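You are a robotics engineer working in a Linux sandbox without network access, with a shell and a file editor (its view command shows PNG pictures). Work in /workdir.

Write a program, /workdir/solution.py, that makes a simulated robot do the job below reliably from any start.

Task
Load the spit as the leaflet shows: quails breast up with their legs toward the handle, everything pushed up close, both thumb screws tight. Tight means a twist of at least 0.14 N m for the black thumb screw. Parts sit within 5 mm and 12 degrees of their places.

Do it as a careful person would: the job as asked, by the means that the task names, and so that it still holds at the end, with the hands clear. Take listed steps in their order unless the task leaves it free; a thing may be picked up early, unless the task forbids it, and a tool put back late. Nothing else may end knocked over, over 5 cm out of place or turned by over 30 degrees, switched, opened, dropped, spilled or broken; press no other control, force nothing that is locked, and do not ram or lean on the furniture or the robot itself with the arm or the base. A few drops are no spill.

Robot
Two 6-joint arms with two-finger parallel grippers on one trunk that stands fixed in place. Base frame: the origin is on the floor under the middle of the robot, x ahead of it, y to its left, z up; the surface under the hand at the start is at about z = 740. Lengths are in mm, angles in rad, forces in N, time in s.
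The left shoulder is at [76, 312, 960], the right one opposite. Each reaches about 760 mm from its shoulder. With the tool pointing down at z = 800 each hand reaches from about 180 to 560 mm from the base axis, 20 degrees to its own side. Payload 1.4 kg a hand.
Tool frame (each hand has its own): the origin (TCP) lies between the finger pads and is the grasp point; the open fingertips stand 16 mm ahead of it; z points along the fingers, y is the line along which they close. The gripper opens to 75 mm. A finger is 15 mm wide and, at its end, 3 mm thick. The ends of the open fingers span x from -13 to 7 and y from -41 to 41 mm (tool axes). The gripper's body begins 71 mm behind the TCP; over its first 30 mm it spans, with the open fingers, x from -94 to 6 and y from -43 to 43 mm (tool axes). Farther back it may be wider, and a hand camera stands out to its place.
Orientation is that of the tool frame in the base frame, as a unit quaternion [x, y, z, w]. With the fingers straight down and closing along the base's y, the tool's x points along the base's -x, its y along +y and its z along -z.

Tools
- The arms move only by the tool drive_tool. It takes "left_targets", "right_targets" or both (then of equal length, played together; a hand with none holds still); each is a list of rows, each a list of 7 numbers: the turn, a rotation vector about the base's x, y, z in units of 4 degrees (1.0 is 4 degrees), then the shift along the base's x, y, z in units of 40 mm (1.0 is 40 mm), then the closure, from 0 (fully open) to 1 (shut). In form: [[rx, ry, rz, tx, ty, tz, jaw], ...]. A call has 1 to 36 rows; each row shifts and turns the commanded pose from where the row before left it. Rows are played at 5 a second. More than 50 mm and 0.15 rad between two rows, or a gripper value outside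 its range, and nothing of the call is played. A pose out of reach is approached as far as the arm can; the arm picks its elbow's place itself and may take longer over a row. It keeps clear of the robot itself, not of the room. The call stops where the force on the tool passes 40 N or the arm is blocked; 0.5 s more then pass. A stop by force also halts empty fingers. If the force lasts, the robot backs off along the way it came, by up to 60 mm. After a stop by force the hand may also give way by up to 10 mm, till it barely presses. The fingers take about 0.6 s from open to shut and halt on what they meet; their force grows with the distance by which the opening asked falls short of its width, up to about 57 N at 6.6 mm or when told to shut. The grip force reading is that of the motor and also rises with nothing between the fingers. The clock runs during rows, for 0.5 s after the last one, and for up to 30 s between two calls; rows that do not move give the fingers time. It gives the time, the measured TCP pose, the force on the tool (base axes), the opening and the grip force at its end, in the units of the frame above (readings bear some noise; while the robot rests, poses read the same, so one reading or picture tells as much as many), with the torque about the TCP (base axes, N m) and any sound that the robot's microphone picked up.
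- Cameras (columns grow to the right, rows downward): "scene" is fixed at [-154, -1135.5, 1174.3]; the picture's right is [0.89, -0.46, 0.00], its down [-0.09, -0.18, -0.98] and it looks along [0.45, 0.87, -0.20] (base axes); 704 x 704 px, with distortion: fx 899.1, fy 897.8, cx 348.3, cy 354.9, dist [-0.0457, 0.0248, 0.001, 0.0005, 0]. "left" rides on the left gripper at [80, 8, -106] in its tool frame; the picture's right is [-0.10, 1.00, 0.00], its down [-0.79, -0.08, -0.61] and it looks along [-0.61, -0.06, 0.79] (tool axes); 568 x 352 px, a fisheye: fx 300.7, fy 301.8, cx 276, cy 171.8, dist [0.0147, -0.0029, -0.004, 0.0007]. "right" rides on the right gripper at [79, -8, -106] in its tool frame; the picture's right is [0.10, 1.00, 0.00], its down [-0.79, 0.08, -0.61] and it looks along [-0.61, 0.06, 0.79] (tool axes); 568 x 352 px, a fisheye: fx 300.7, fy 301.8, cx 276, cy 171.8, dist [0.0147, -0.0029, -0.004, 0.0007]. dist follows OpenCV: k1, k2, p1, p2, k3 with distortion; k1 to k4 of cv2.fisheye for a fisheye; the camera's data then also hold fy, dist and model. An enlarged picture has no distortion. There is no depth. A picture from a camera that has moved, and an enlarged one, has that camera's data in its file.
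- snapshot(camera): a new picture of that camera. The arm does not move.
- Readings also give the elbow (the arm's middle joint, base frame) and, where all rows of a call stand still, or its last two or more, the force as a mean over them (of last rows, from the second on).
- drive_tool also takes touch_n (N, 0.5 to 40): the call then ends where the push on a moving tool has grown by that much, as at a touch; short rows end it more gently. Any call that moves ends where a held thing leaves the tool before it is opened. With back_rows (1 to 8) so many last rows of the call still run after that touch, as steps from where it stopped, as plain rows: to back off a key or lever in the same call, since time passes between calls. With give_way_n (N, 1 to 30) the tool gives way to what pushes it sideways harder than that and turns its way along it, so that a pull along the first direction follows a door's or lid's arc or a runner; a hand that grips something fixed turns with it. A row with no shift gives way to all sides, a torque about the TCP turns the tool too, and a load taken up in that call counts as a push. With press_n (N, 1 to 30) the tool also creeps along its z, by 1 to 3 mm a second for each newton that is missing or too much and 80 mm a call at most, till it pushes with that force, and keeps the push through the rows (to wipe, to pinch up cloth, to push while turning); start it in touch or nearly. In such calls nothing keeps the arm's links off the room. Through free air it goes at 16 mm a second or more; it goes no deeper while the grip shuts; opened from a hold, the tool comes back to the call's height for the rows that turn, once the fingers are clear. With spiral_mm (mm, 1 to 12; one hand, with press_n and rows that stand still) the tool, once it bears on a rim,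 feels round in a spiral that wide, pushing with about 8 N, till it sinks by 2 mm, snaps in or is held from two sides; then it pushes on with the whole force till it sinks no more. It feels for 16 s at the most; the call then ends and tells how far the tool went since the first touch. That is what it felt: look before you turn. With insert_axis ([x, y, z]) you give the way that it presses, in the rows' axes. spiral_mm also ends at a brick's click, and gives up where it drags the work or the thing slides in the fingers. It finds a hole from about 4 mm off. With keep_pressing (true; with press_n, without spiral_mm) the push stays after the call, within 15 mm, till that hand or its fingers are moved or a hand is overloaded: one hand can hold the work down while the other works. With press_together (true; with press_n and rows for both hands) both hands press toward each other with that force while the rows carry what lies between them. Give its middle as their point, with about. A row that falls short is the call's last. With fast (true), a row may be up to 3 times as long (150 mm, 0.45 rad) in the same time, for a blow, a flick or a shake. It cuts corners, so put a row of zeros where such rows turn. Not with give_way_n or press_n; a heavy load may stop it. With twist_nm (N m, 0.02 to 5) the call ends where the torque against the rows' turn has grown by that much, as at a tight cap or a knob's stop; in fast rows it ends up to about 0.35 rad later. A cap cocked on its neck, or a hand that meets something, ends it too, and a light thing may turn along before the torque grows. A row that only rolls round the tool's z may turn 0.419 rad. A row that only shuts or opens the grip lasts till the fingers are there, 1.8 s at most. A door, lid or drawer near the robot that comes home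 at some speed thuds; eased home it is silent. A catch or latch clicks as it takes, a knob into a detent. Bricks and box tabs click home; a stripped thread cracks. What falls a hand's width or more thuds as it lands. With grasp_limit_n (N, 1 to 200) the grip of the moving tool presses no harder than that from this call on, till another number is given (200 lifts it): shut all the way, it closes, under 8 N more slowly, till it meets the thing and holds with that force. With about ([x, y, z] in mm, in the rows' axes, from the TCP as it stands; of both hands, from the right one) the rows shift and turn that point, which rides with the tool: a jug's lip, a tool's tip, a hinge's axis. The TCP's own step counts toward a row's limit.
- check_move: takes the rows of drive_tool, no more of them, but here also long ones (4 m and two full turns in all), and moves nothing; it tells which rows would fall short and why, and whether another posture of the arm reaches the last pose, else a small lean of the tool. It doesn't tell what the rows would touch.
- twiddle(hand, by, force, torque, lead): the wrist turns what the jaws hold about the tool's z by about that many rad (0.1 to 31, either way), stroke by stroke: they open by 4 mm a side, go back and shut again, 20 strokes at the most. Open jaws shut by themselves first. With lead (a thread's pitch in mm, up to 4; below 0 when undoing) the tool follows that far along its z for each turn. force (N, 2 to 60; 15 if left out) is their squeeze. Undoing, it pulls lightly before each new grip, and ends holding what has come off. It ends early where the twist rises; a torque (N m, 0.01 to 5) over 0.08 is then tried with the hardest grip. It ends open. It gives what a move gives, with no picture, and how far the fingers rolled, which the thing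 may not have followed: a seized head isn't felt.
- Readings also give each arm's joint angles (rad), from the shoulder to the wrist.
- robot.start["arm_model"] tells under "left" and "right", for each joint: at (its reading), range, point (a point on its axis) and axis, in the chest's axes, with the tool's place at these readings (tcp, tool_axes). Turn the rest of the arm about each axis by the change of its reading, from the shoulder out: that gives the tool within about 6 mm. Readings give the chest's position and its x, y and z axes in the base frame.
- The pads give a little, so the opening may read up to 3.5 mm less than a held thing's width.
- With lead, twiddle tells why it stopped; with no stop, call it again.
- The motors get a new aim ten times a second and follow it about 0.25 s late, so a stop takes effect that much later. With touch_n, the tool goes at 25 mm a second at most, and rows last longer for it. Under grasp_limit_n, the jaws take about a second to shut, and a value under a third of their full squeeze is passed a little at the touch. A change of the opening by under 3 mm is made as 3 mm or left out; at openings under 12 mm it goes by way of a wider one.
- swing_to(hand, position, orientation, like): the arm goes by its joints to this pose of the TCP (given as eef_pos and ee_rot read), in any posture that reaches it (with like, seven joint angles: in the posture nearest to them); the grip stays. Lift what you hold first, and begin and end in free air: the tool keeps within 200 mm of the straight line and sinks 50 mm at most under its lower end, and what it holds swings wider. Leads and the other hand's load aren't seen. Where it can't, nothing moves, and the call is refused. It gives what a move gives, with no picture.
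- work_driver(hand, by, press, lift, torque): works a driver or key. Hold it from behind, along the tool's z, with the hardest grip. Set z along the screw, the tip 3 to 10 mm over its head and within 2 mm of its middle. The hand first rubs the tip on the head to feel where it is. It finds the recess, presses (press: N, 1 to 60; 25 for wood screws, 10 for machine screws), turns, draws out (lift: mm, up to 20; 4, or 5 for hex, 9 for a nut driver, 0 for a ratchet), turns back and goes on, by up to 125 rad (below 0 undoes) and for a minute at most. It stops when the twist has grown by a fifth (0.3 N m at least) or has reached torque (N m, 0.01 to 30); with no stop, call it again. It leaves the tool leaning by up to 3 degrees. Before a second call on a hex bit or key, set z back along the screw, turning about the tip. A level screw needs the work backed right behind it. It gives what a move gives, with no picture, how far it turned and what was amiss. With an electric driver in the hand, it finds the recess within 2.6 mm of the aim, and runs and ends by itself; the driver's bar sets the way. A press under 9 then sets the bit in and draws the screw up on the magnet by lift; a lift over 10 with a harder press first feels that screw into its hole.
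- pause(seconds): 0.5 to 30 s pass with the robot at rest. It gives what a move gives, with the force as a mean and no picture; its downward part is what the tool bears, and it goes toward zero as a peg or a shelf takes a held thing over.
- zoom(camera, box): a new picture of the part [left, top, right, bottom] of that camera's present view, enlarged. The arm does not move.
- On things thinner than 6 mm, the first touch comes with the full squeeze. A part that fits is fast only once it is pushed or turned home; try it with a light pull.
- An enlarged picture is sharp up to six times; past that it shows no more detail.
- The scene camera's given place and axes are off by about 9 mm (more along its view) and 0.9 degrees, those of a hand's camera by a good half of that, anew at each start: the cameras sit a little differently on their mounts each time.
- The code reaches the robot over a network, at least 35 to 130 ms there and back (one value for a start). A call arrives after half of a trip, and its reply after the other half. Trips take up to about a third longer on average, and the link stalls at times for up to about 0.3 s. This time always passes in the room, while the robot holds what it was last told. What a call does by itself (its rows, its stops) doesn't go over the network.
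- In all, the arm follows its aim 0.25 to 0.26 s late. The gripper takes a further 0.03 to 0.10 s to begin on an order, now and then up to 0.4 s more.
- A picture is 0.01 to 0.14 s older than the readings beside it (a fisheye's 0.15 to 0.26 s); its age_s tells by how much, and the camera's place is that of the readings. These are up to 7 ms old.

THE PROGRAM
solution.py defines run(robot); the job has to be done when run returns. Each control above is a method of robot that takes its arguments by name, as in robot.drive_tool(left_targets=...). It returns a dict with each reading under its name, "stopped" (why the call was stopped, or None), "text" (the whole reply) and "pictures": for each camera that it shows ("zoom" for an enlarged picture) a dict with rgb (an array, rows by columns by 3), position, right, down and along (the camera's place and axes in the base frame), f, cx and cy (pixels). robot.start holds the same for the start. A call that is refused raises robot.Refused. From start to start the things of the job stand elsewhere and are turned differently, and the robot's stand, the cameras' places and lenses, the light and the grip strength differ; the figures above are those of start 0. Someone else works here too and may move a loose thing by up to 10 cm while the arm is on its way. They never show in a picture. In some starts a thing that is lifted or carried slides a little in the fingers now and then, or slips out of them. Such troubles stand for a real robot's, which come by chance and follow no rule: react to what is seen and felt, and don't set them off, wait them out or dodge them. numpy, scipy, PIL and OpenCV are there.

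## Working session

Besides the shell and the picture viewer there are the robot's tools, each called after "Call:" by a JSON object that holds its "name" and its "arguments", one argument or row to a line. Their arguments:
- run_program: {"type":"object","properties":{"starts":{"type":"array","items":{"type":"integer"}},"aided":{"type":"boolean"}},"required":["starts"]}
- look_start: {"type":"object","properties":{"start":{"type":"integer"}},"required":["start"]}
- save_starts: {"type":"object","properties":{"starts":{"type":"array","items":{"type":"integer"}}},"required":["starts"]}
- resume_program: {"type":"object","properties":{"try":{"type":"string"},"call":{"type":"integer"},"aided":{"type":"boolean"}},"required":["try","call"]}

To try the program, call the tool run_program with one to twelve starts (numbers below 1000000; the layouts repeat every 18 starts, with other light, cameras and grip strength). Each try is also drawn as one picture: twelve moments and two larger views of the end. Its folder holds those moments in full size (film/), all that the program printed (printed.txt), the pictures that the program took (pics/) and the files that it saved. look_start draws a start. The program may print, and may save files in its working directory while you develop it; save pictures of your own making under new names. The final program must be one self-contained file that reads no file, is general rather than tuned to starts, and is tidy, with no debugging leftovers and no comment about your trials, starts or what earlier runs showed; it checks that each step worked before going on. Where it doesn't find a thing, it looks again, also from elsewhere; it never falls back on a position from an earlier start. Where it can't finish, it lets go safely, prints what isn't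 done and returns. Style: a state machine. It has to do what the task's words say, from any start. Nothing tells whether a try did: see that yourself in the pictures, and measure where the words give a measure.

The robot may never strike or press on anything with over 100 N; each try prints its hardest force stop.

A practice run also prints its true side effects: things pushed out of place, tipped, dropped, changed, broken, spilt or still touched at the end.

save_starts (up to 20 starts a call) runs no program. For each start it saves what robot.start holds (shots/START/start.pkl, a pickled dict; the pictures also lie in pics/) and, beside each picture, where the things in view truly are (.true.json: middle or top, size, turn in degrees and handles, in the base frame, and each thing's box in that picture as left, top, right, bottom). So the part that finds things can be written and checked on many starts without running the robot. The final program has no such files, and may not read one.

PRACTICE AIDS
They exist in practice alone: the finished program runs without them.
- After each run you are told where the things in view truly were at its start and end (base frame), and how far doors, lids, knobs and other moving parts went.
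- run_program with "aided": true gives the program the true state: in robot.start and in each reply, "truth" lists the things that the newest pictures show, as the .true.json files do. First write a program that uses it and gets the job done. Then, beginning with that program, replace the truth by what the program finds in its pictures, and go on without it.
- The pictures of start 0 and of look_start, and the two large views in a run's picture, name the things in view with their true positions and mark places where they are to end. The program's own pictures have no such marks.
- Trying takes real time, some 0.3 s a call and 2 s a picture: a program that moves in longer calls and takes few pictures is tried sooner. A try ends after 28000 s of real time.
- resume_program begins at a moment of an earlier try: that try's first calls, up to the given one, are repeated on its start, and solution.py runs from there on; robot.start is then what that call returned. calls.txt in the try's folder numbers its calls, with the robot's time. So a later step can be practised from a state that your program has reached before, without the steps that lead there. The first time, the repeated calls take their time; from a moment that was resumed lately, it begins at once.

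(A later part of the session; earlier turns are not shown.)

```bash
cd /workdir && mkdir -p old/src_ctx13 && cp src/*.py old/src_ctx13/ && wc -l src/*.py && cat src/a_base.py src/b_robot.py
```

```text
   174 src/a_base.py
   392 src/b_robot.py
   153 src/c_calib.py
   167 src/d_shapes.py
   138 src/e_fit.py
   174 src/f_world.py
   154 src/g_parts.py
   147 src/h_plans.py
   146 src/i_hands.py
   271 src/j_scan.py
   304 src/k_rod.py
   133 src/l_screws.py
   307 src/m_job.py
  2660 total
"""Loads a quail spit with a two-armed robot, as the leaflet shows."""
import collections
import contextlib
import copy
import functools
import heapq
import itertools

import cv2
import numpy as np
from scipy.linalg import block_diag
from scipy.sparse.csgraph import dijkstra
from scipy.spatial.transform import Rotation

# ---------------------------------------------------------------------------
# Geometry helpers (mm, rad; poses are 4 x 4 matrices)
# ---------------------------------------------------------------------------
EX, EY, EZ = np.eye(3)
deg = np.radians


def turn(vector):
    return cv2.Rodrigues(np.asarray(vector, float))[0]


def turn_vector(matrix):
    return Rotation.from_matrix(matrix).as_rotvec()


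def pose(rotation=None, position=(0, 0, 0)):
    T = np.eye(4)
    if rotation is not None:
        T[:3, :3] = rotation
    T[:3, 3] = position
    return T


def inverse(T):
    return pose(T[:3, :3].T, -T[:3, :3].T @ T[:3, 3])


def apply(T, points):
    return np.asarray(points, float) @ T[:3, :3].T + T[:3, 3]


def shifted(T, shift):
    return pose(T[:3, :3], T[:3, 3] + shift)


def turned(T, vector, about):
    """T turned by a rotation vector about a point, both in the base frame."""
    R = turn(vector)
    return pose(R @ T[:3, :3], about + R @ (T[:3, 3] - about))


def difference(A, B):
    """Rotation vector and shift that lead from pose B to pose A."""
    return np.r_[turn_vector(A[:3, :3] @ B[:3, :3].T), A[:3, 3] - B[:3, 3]]


def between(A, B, share):
    d = difference(B, A) * share
    return pose(turn(d[:3]) @ A[:3, :3], A[:3, 3] + d[3:])


def unit(v):
    v = np.asarray(v, float)
    return v / np.maximum(np.linalg.norm(v, axis=-1, keepdims=True), 1e-12)


def norm(v):
    return np.linalg.norm(v, axis=-1)


def skew(v):
    return np.cross(np.eye(3), v[..., None, :])


def axes_from(y, z):
    """Rotation with the given z axis and its y axis as near as can be to y."""
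    z = unit(z)
    x = unit(np.cross(y, z))
    return np.c_[x, np.cross(z, x), z]


class Trouble(Exception):
    """A step did not work out."""


class Missing(Trouble):
    """A part is not where it was thought to be."""


class Dropped(Missing):
    """A part has left the fingers."""


class Stuck(Exception):
    """There is no point in trying on."""


# ---------------------------------------------------------------------------
# Arm kinematics (side: +1 left, -1 right)
# ---------------------------------------------------------------------------
JOINT_LOW = np.array([-2.583, -1.536, 0.035, -1.536, 0.035, -2.059])
JOINT_HIGH = np.array([3.019, 2.059, 3.054, 1.536, 3.107, 2.059])
UPPER_ARM, FOREARM, ELBOW_BEND, WRIST_LINK = 264.0, 252.24, 0.2402, 74.1
WRIST_TO_TCP = np.array([44.0, 0.0, 166.3])
BORNE = np.array([1.2, 1.0, 0.45, 0.95]) * (np.arange(4) >= np.array([[4], [0], [1], [2], [3], [4]]))  # kg on each joint


def shoulder(side):
    return np.array([60.0, 300.0 * side, 960.0])


def chain(q, side):
    """Tool pose, and a point on each joint's axis with that axis."""
    out = np.array([np.cos(q[0]), -side * np.sin(q[0]), 0.0])
    across = np.array([-out[1], out[0], 0.0])

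    def link(angle):
        return out * np.sin(angle) + EZ * np.cos(angle)

    pitch = q[1] + q[2] + q[3]
    p0 = shoulder(side)
    p1 = p0 + 20 * out
    p2 = p1 + UPPER_ARM * link(q[1])
    p3 = p2 + FOREARM * link(q[1] + q[2] - ELBOW_BEND)
    p4 = p3 + WRIST_LINK * link(pitch)
    swing = link(pitch - np.pi / 2)
    R = np.array([-swing, across, link(pitch)]).T
    R = turn(swing * side * (q[4] - np.pi / 2)) @ R @ turn(-side * q[5] * EZ)
    axes = np.array([-side * EZ, across, across, across, side * swing, -side * R[:, 2]])
    return pose(R, p4 + R @ WRIST_TO_TCP), np.array([p0, p1, p2, p3, p4, p4]), axes


def forward(q, side):
    return chain(q, side)[0]


def jacobian(q, side):
    """Rows: turn (rad) and shift (mm) of the tool for each joint."""
    T, points, axes = chain(q, side)
    return np.r_[axes.T, np.cross(axes, T[:3, 3] - points).T]


def solve_joints(T, side):
    """Joint angles for a tool pose, or None beyond the arm's length."""
    R = T[:3, :3]
    wrist = T[:3, 3] - R @ WRIST_TO_TCP - shoulder(side)
    heading = np.arctan2(wrist[1], wrist[0])
    out = np.array([np.cos(heading), np.sin(heading), 0.0])
    z = R[:, 2]
    pitch = np.arctan2(z @ out, z[2]) % (2 * np.pi)
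    swing = EZ * np.sin(pitch) - out * np.cos(pitch)
    u = wrist @ out - 20 - WRIST_LINK * np.sin(pitch)
    v = wrist[2] - WRIST_LINK * np.cos(pitch)
    c = (u * u + v * v - UPPER_ARM ** 2 - FOREARM ** 2) / (2 * UPPER_ARM * FOREARM)
    if abs(c) > 1:
        return None
    elbow = np.arccos(c)
    lean = np.arctan2(u, v) - np.arctan2(FOREARM * np.sin(elbow), UPPER_ARM + FOREARM * c)
    sideways = np.clip(z[1] * out[0] - z[0] * out[1], -1, 1)
    return np.array([-side * heading, lean, elbow + ELBOW_BEND, pitch - lean - elbow - ELBOW_BEND,
                     np.pi / 2 + side * np.arcsin(sideways),
                     -side * np.arctan2(swing @ R[:, 1], -swing @ R[:, 0])])


def gravity_load(q, side):
    """The torque (N m) that the arm's own weight puts on each joint."""
    T, points, axes = chain(q, side)
    centres = np.r_[(points[1:4] + points[2:5]) / 2, [points[4] + 65 * T[:3, 2]]]
    levers = (centres[:, :2] - points[:, None, :2]) * BORNE[..., None]
    return (axes[:, 1::-1] * [1, -1] * levers.sum(1)).sum(1) * 9.8e-3

# ---------------------------------------------------------------------------
# Cameras
# ---------------------------------------------------------------------------
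class View:
    """A picture with the calibrated pose of its camera."""

    def __init__(self, picture, T):
        self.rgb = picture["rgb"]
        self.T = T
        self.focal = np.array([picture["f"], picture.get("fy", picture["f"])], float)
        self.centre = np.array([picture["cx"], picture["cy"]], float)
        self.dist = picture["dist"] if picture.get("model") == "fisheye" else None
        self.size = np.array(self.rgb.shape[1::-1])
        self.blind = np.zeros(self.rgb.shape[:2], bool)
        self.screens = []

    @property
    def eye(self):
        return self.T[:3, 3]

    def scale(self, point):
        """Pixels to a millimetre at a point."""
        return self.focal[0] / norm(point - self.eye)

    def slopes(self, blur):
        """Change of log brightness over one blur width: along columns and rows, for each colour."""
        return self._slopes(2 ** (round(2 * np.log2(blur)) / 2))

    @functools.lru_cache(maxsize=10)
    def _slopes(self, blur):
        smooth = cv2.GaussianBlur(np.log(self.rgb.astype(np.float32) + 25), (0, 0), blur)
        return np.concatenate([cv2.Sobel(smooth, -1, *way, ksize=1, scale=blur / 2) for way in ((1, 0), (0, 1))], 2)

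    def _fisheye(self, angle):
        return 1 + sum(k * angle ** (2 * i + 2) for i, k in enumerate(self.dist))

    def project(self, points):
        local = (np.asarray(points, float) - self.eye) @ self.T[:3, :3]
        if self.dist is None:
            scale = 1 / np.maximum(local[..., 2], 1e-3)
        else:
            radius = np.maximum(norm(local[..., :2]), 1e-9)
            angle = np.minimum(np.arctan2(radius, local[..., 2]), 1.5)
            scale = angle * self._fisheye(angle) / radius
        return local[..., :2] * scale[..., None] * self.focal + self.centre

    def local_rays(self, pixels):
        xy = (np.asarray(pixels, float) - self.centre) / self.focal
        if self.dist is None:
            return unit(np.concatenate([xy, np.ones_like(xy[..., :1])], -1))
        radius = angle = np.maximum(norm(xy), 1e-9)
        for _ in range(5):
            angle = radius / self._fisheye(angle)
        return np.concatenate([xy * (np.sin(angle) / radius)[..., None], np.cos(angle)[..., None]], -1)

    def rays(self, pixels):
        return self.local_rays(pixels) @ self.T[:3, :3].T

    def on_level(self, pixels, z):
        rays = self.rays(pixels)
        return self.eye + rays * ((z - self.eye[2]) / np.minimum(rays[..., 2], -1e-3))[..., None]

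    def cover(self, things, above=0.0, border=1.2):
        """Marks the part of the picture that things take up as blind, but for pieces that are not above a height."""
        mask = self.blind.astype(np.uint8)
        for thing in things:
            for corners in thing.shape.pieces:
                corners = apply(thing.T, corners)
                if ((corners - self.eye) @ self.T[:3, 2]).min() > 10 and corners[:, 2].max() > above:
                    hull = cv2.convexHull(np.clip(self.project(corners), -9000, 9000).astype(np.int32))
                    cv2.fillConvexPoly(mask, hull, 1)
                    cv2.polylines(mask, [hull], True, 1, 1 + int(2 * border * self.scale(thing.place)))
        self.blind = mask > 0

    def shows(self, pixels, border=2):
        """Which pixels lie in the picture and are not hidden by the hand."""
        inside = ((pixels >= border) & (pixels < self.size - 1 - border)).all(-1)
        index = np.where(inside[..., None], np.rint(pixels), 0).astype(int)
        return inside & ~self.blind[index[..., 1], index[..., 0]]


def camera_pose(picture):
    axes = np.array([picture["right"], picture["down"], picture["along"]], float).T
    return pose(Rotation.from_matrix(axes).as_matrix(), picture["position"])


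# ---------------------------------------------------------------------------
# Arms: soft joints with friction and backlash, driven through Cartesian rows
# ---------------------------------------------------------------------------
FRICTION = np.array([[7.2, 8.2, 8.6, 20.2, 16.3, 15.3], [0, 2.4, 1.9, 3.6, 7.5, 0]]) * 1e-3  # rad, and rad for each N m
SAG = np.array([[0, -1.1, -5.5, 0, 0, 0], [0, -0.5, 0.5, 0, -4.2, 0]]) * 1e-3
BACKLASH = deg([0.19, 0.07, 0.0, 0.04, 0.09, 0.08])
STIFFNESS = np.array([75.0, 75.0, 75.0, 10.0, 10.0, 10.0])
GIVE = deg([0.0, 0.07, 0.045, 0.5, 0.55, 0.0])
WORKING_POSTURE = np.array([0.0, 0.3, 1.8, 1.04, np.pi / 2, 0.0])
FULL_OPENING = 75.0


class Arm:
    """One arm. Its poses and joint angles are the true ones, after calibration."""

    def __init__(self, robot, name, side):
        self.robot, self.name, self.side = robot, name, side
        self.motors = np.delete(robot.start["arm_model"][name]["at"], 2)
        self.command = forward(self.motors, side)
        self.aim = self.motors.copy()
        self.wide_picture = robot.start["pictures"][name]
        self.nominal_mount = inverse(self.command) @ camera_pose(self.wide_picture)
        self.set_calibration(np.zeros(19))
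        self.play = np.zeros(6)
        self.own_lag, self.recent_lag = np.zeros((2, 6)), np.zeros(6)
        self.way, self.taut, self.strain = np.zeros(6), np.zeros(6), np.zeros(6)
        self.opening = self.width = FULL_OPENING
        self.torque = np.zeros(3)
        self.stopped, self.in_step, self.rested = None, False, False
        self.held, self.grasp, self.held_width, self.taken_at = None, None, 0.0, None

    def set_calibration(self, values):
        """Six joint offsets, the camera's mount, the shoulder's turn, the tool's shift and the amount of backlash."""
        self.calibration, self.offsets, self.slack = values, values[:6], 1 + values[18]
        self.mount = self.nominal_mount @ pose(turn(values[6:9]), values[9:12])
        self.base = turned(np.eye(4), values[12:15], shoulder(self.side))
        exact, offset = (forward(WORKING_POSTURE + share * self.offsets, self.side)[:3, 3] for share in (0, 1))
        self.shift = exact - offset + values[15:18]

    def shift_at(self, q):
        """The tool's shift makes up for the joint offsets in the working posture; it fades as the arm stretches."""
        bend = (q[2] - ELBOW_BEND) / 2
        x, y, z = self.shift
        lengthwise = np.sin(q[1] + bend) * (x * np.cos(q[0]) - y * self.side * np.sin(q[0])) + z * np.cos(q[1] + bend)
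        return self.shift * min(1, 36 * np.sin(bend) / max(abs(lengthwise), 1e-6))

    def joints_for(self, motors, play):
        q = motors + self.offsets + play * self.slack
        return q + GIVE * gravity_load(q, self.side)

    def motors_for(self, q):
        return q - self.offsets - GIVE * gravity_load(q - GIVE * gravity_load(q, self.side), self.side)

    def tool_at(self, q):
        return self.base @ shifted(forward(q, self.side), self.shift_at(q))

    @property
    def q(self):
        return self.joints_for(self.motors, self.play)

    @property
    def tool(self):
        return self.tool_at(self.q)

    @property
    def held_pose(self):
        return self.tool @ inverse(self.grasp)

    def reach(self, T, margin=0.07):
        """Joint angles for a tool pose, or None if a joint would be near its end."""
        T, shift = inverse(self.base) @ T, 0.3 * self.shift
        for _ in range(6):
            q = solve_joints(shifted(T, -shift), self.side)
            if q is None:
                return None
            used, shift = shift, self.shift_at(q)
            if norm(shift - used) < 0.1:
                break
        if q[2] < ELBOW_BEND + 0.22 + 2 * margin:
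            return None
        motors = q - self.offsets
        return q if min((motors - JOINT_LOW).min(), (JOINT_HIGH - motors).min()) > margin else None

    # -- readings
    def read(self, reply):
        motors = np.delete(reply[self.name + "_joint angles"], 2)
        self.play = np.clip(self.play - (motors - self.motors), -BACKLASH, BACKLASH)
        self.motors = motors
        self.width, self.torque = reply[self.name + "_width"], np.array(reply[self.name + "_torque"])
        self.stopped, self.rested = reply["stopped"], False

    def rest(self):
        """The joints creep on for a moment after a move, and pictures lag."""
        if not self.rested:
            self.read(self.robot.pause(seconds=0.5))
            self.rested = True

    def lose_aim(self, reason):
        """After a stop the robot aims at where the arm stands; that is known only roughly until the next swing."""
        self.stopped, self.in_step = reason, False
        self.aim, self.taut, self.strain = self.motors.copy(), np.zeros(6), np.zeros(6)
        self.command = forward(self.aim, self.side)

    def regain_aim(self):
        """Gives the robot an absolute aim, so that its rows count from a known pose again."""
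        self.aim, self.taut = np.clip(self.motors, JOINT_LOW + 0.03, JOINT_HIGH - 0.03), np.zeros(6)
        self.command = forward(self.aim, self.side)
        try:
            self.read(self.robot.swing_to(hand=self.name, position=self.command[:3, 3].tolist(),
                                          orientation=Rotation.from_matrix(self.command[:3, :3]).as_quat().tolist(),
                                          like=np.insert(self.aim, 2, 0).tolist()))
            self.in_step = True
        except self.robot.Refused:
            pass

    def snapshot(self):
        self.rest()
        return self._view(self.robot.snapshot(camera=self.name)["pictures"][self.name])

    def zoom(self, point, size):
        """Enlarged picture of about so many mm round a point."""
        self.rest()
        wide = View(self.wide_picture, self.tool @ self.mount)
        half = np.clip(wide.focal[0] * size / 2 / norm(point - wide.eye), 40, wide.size[1] / 2 - 1)
        middle = np.clip(wide.project(point), half, wide.size - half - 0.01)
        box = [float(v) for v in np.r_[middle - half, middle + half]]
        return self._view(self.robot.zoom(camera=self.name, box=box)["pictures"]["zoom"])

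    def _view(self, picture):
        view = View(picture, self.tool @ self.mount)
        view.cover(hand_at(self.tool, self.width))
        return view

    # -- rows
    def lag_at(self, q, way):
        """How far each joint stays behind its aim when it comes to q, going its way (+1 or -1)."""
        load = gravity_load(q, self.side)
        own = np.where(way > 0, *self.own_lag) * np.abs(way)
        return SAG[0] + SAG[1] * load + way * (FRICTION[0] + FRICTION[1] * np.abs(load)) + own

    def aims_along(self, path, load=None):
        """Motor aims that make the joints follow a path in spite of their friction and backlash.

        load is the torque (N m) and force (N) that the tool is to exert by the end of the path."""
        aims = []
        previous = start = self.q
        lead = self.aim - self.strain - self.motors - self.play * self.slack
        first_strain, self.strain = self.strain, np.zeros(6)
        if load is not None:
            self.strain = jacobian(path[-1], self.side).T @ (load * [1, 1, 1, 1e-3, 1e-3, 1e-3]) / STIFFNESS
        for i, q in enumerate(path):
            moves = np.abs(q - previous) > 0.0011
            self.way = np.where(moves, np.sign(q - previous), self.way)
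            self.taut = np.where((self.way == self.taut) & (np.abs(q - start) < 0.15), self.taut, 0)
            lag = self.lag_at(q, self.way) + self.recent_lag * np.exp(-norm(q - start)) - 0.002 * self.way * (self.taut == 0)
            lead = np.where(moves, lag + self.way * BACKLASH * self.slack, lead)
            previous = np.where(moves, q, previous)
            strain = first_strain + (self.strain - first_strain) * (i + 1) / len(path)
            aims.append(self.motors_for(previous) + lead + strain)
        return aims

    def rows_to(self, aims, openings):
        """Rows of drive_tool that lead through the motor aims."""
        rows = []
        for aim, opening in zip(aims, openings):
            aim = np.clip(aim, JOINT_LOW + 0.01, JOINT_HIGH - 0.01)
            aim[2] = max(aim[2], ELBOW_BEND + 0.12)
            size = difference(forward(aim, self.side), self.command)
            count = int(max(norm(size[:3]) / 0.135, norm(size[3:]) / 45)) + 1
            for share in np.arange(1, count + 1) / count:
                T = forward(self.aim + (aim - self.aim) * share, self.side)
                step = difference(T, self.command)
                closure = float(np.clip(1 - opening / FULL_OPENING, 0, 1))
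                rows.append([*map(float, step[:3] / deg(4)), *map(float, step[3:] / 40), closure])
                self.command = T
            self.aim, self.opening = aim, opening
        return rows

    def learn_lag(self, before):
        """Notes how far each joint stays behind its aim after a move in free air."""
        step = self.motors - before
        self.recent_lag *= np.exp(-norm(step))
        surprise = np.clip(self.aim - self.motors - self.lag_at(self.q, self.way) - self.recent_lag, -0.02, 0.02)
        moved = step * self.way > 0.001
        stuck = ~moved & (surprise * self.way > -0.002) & (self.way != 0)
        self.own_lag += 0.08 * surprise * moved * [self.way > 0, self.way < 0]
        self.recent_lag += 0.6 * surprise * moved + (surprise + 0.0005 * self.way) * stuck
        self.own_lag, self.recent_lag = np.clip(self.own_lag, -0.012, 0.012), np.clip(self.recent_lag, -0.022, 0.022)
        self.taut = np.where(moved | stuck, self.way, self.taut)

    # -- paths
    def joint_path(self, goal, start=None):
        start = self.q if start is None else start
        marks = [forward(start + (goal - start) * s, self.side) for s in np.linspace(0, 1, 5)]
        steps = np.array([difference(b, a) for a, b in zip(marks, marks[1:])])
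        rows = max(norm(steps[:, :3]).sum() / 0.12, norm(steps[:, 3:]).sum() / 39, np.abs(goal - start).max() / 0.15)
        return [start + (goal - start) * s for s in eased(rows)]

    def straight_path(self, goal, step=12.0, start=None):
        start = self.tool if start is None else start
        d = difference(goal, start)
        rows = max(norm(d[3:]) / step, norm(d[:3]) * 200 / step)
        path = [self.reach(between(start, goal, s), 0.02) for s in eased(rows)]
        if any(q is None for q in path):
            raise Trouble("a straight move leaves the reach of the %s arm" % self.name)
        return path

    # -- moves
    def follow(self, path, load=None, opening=None, **options):
        opening = self.opening if opening is None else opening
        before = self.motors
        aims = self.aims_along(path, load)
        drive({self: self.rows_to(aims + aims[-1:], itertools.repeat(opening))}, **options)
        if load is None and not self.stopped:
            self.learn_lag(before)
        if self.held and self.stopped:
            self.read(self.robot.pause(seconds=1.0) | {"stopped": self.stopped})
        if self.held and self.width < 0.6 * self.held_width:
            thing, self.held = self.held, None
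            thing.put(self.held_pose)
            raise Dropped("the %s has slipped out of the %s hand" % (thing.name, self.name))

    def settle(self, goal, tolerance=1.0, tries=6, loose=()):
        """Works the tool onto a pose, moving as few joints as will do, since each one sticks and slips.

        Along the directions in loose the place matters little. Returns the miss that is left."""
        weights = np.diag([90.0, 90.0, 90.0, 1.0, 1.0, 1.0])
        for direction in loose:
            weights[3:, 3:] -= 0.75 * np.outer(direction, direction)
        for attempt in range(tries + 1):
            miss = weights @ difference(goal, self.tool)
            if norm(miss) < tolerance or attempt == tries:
                return norm(miss)
            effects = weights @ jacobian(self.q, self.side)
            options = []
            for chosen in itertools.product((0, 1), repeat=6):
                step = np.linalg.lstsq(effects * chosen, miss, rcond=1e-6)[0]
                scatter = np.where(np.sign(step) == self.taut, 0.0018, 0.003) + np.maximum(0.004 - np.abs(step), 0)
                options.append((norm(miss - effects @ step) ** 2 + ((effects * chosen * scatter) ** 2).sum(), step))
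            self.follow([self.q + min(options[1:], key=lambda option: option[0])[1]])

    def glide(self, goal, step=12.0, **options):
        self.follow(self.straight_path(goal, step), **options)

    def slide(self, start, direction, distance, limit, step=10.0, free=0.0):
        """Moves the tool along a line from the pose start, pushing with at most limit N. Returns how far it got.

        Up to the distance free nothing is expected in the way."""
        force, stuck = 0.0, False
        done = (self.tool[:3, 3] - start[:3, 3]) @ direction
        while done < distance - 1.2:
            ahead = min(done + (3 if stuck else np.clip(free - done, step, 70 if self.held else 40)), distance)
            unloaded = ahead <= free and force < 1 and not self.held
            self.follow(self.straight_path(shifted(start, ahead * direction), np.clip((ahead - done) / 3, 5, 20)),
                        load=None if unloaded else np.r_[0, 0, 0, force * direction])
            before, done = done, (self.tool[:3, 3] - start[:3, 3]) @ direction
            stuck = done - before < 0.3 * (ahead - before)
            if not self.in_step:
                self.regain_aim()
                break
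            if stuck and force >= limit:
                break
            force = np.clip(force + (0.5 * limit if stuck else 0.15 * (ahead - done)), 0, limit)
        if force > 1:
            self.follow([self.q], load=np.zeros(6))
        return done

    def relax(self):
        """Takes the strain out of the joints, so that the hand stays put when it lets go."""
        self.strain, self.taut = np.zeros(6), np.zeros(6)
        drive({self: self.rows_to([self.motors + self.lag_at(self.q, np.zeros(6))], [self.opening])})

    def withdraw(self, shift):
        """Moves the tool by as much of a shift as the arm can reach."""
        for share in np.linspace(1, 0.1, 10):
            if self.reach(shifted(self.tool, share * shift), 0.03) is not None:
                return self.glide(shifted(self.tool, share * shift), 8)

    def set_fingers(self, opening, **options):
        drive({self: self.rows_to([self.aim], [opening])}, **options)


def eased(rows):
    """Shares of a way, one for each row, that start and end gently."""
    count = int(np.ceil(rows)) + (2 if rows > 2 else 0)
    speed = np.minimum(1, np.minimum(np.arange(1, count + 1), np.arange(count, 0, -1) - 0.4) / 2.2)
    return np.cumsum(speed) / speed.sum() if count > 1 else np.ones(1)


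def drive(rows_of, **options):
    """Plays rows for one arm or both."""
    count = max(map(len, rows_of.values()))
    padded = {arm: rows + [[0.0] * 6 + rows[-1][6:]] * (count - len(rows)) for arm, rows in rows_of.items()}
    robot = next(iter(rows_of)).robot
    for first in range(0, count, 36):
        reply = robot.drive_tool(**{arm.name + "_targets": rows[first:first + 36] for arm, rows in padded.items()},
                                 **options)
        for arm in rows_of:
            arm.read(reply)
        if reply["stopped"] or any("out of reach" in key for key in reply):
            for arm in rows_of:
                arm.lose_aim(reply["stopped"] or "out of reach")
            break
    return reply
```

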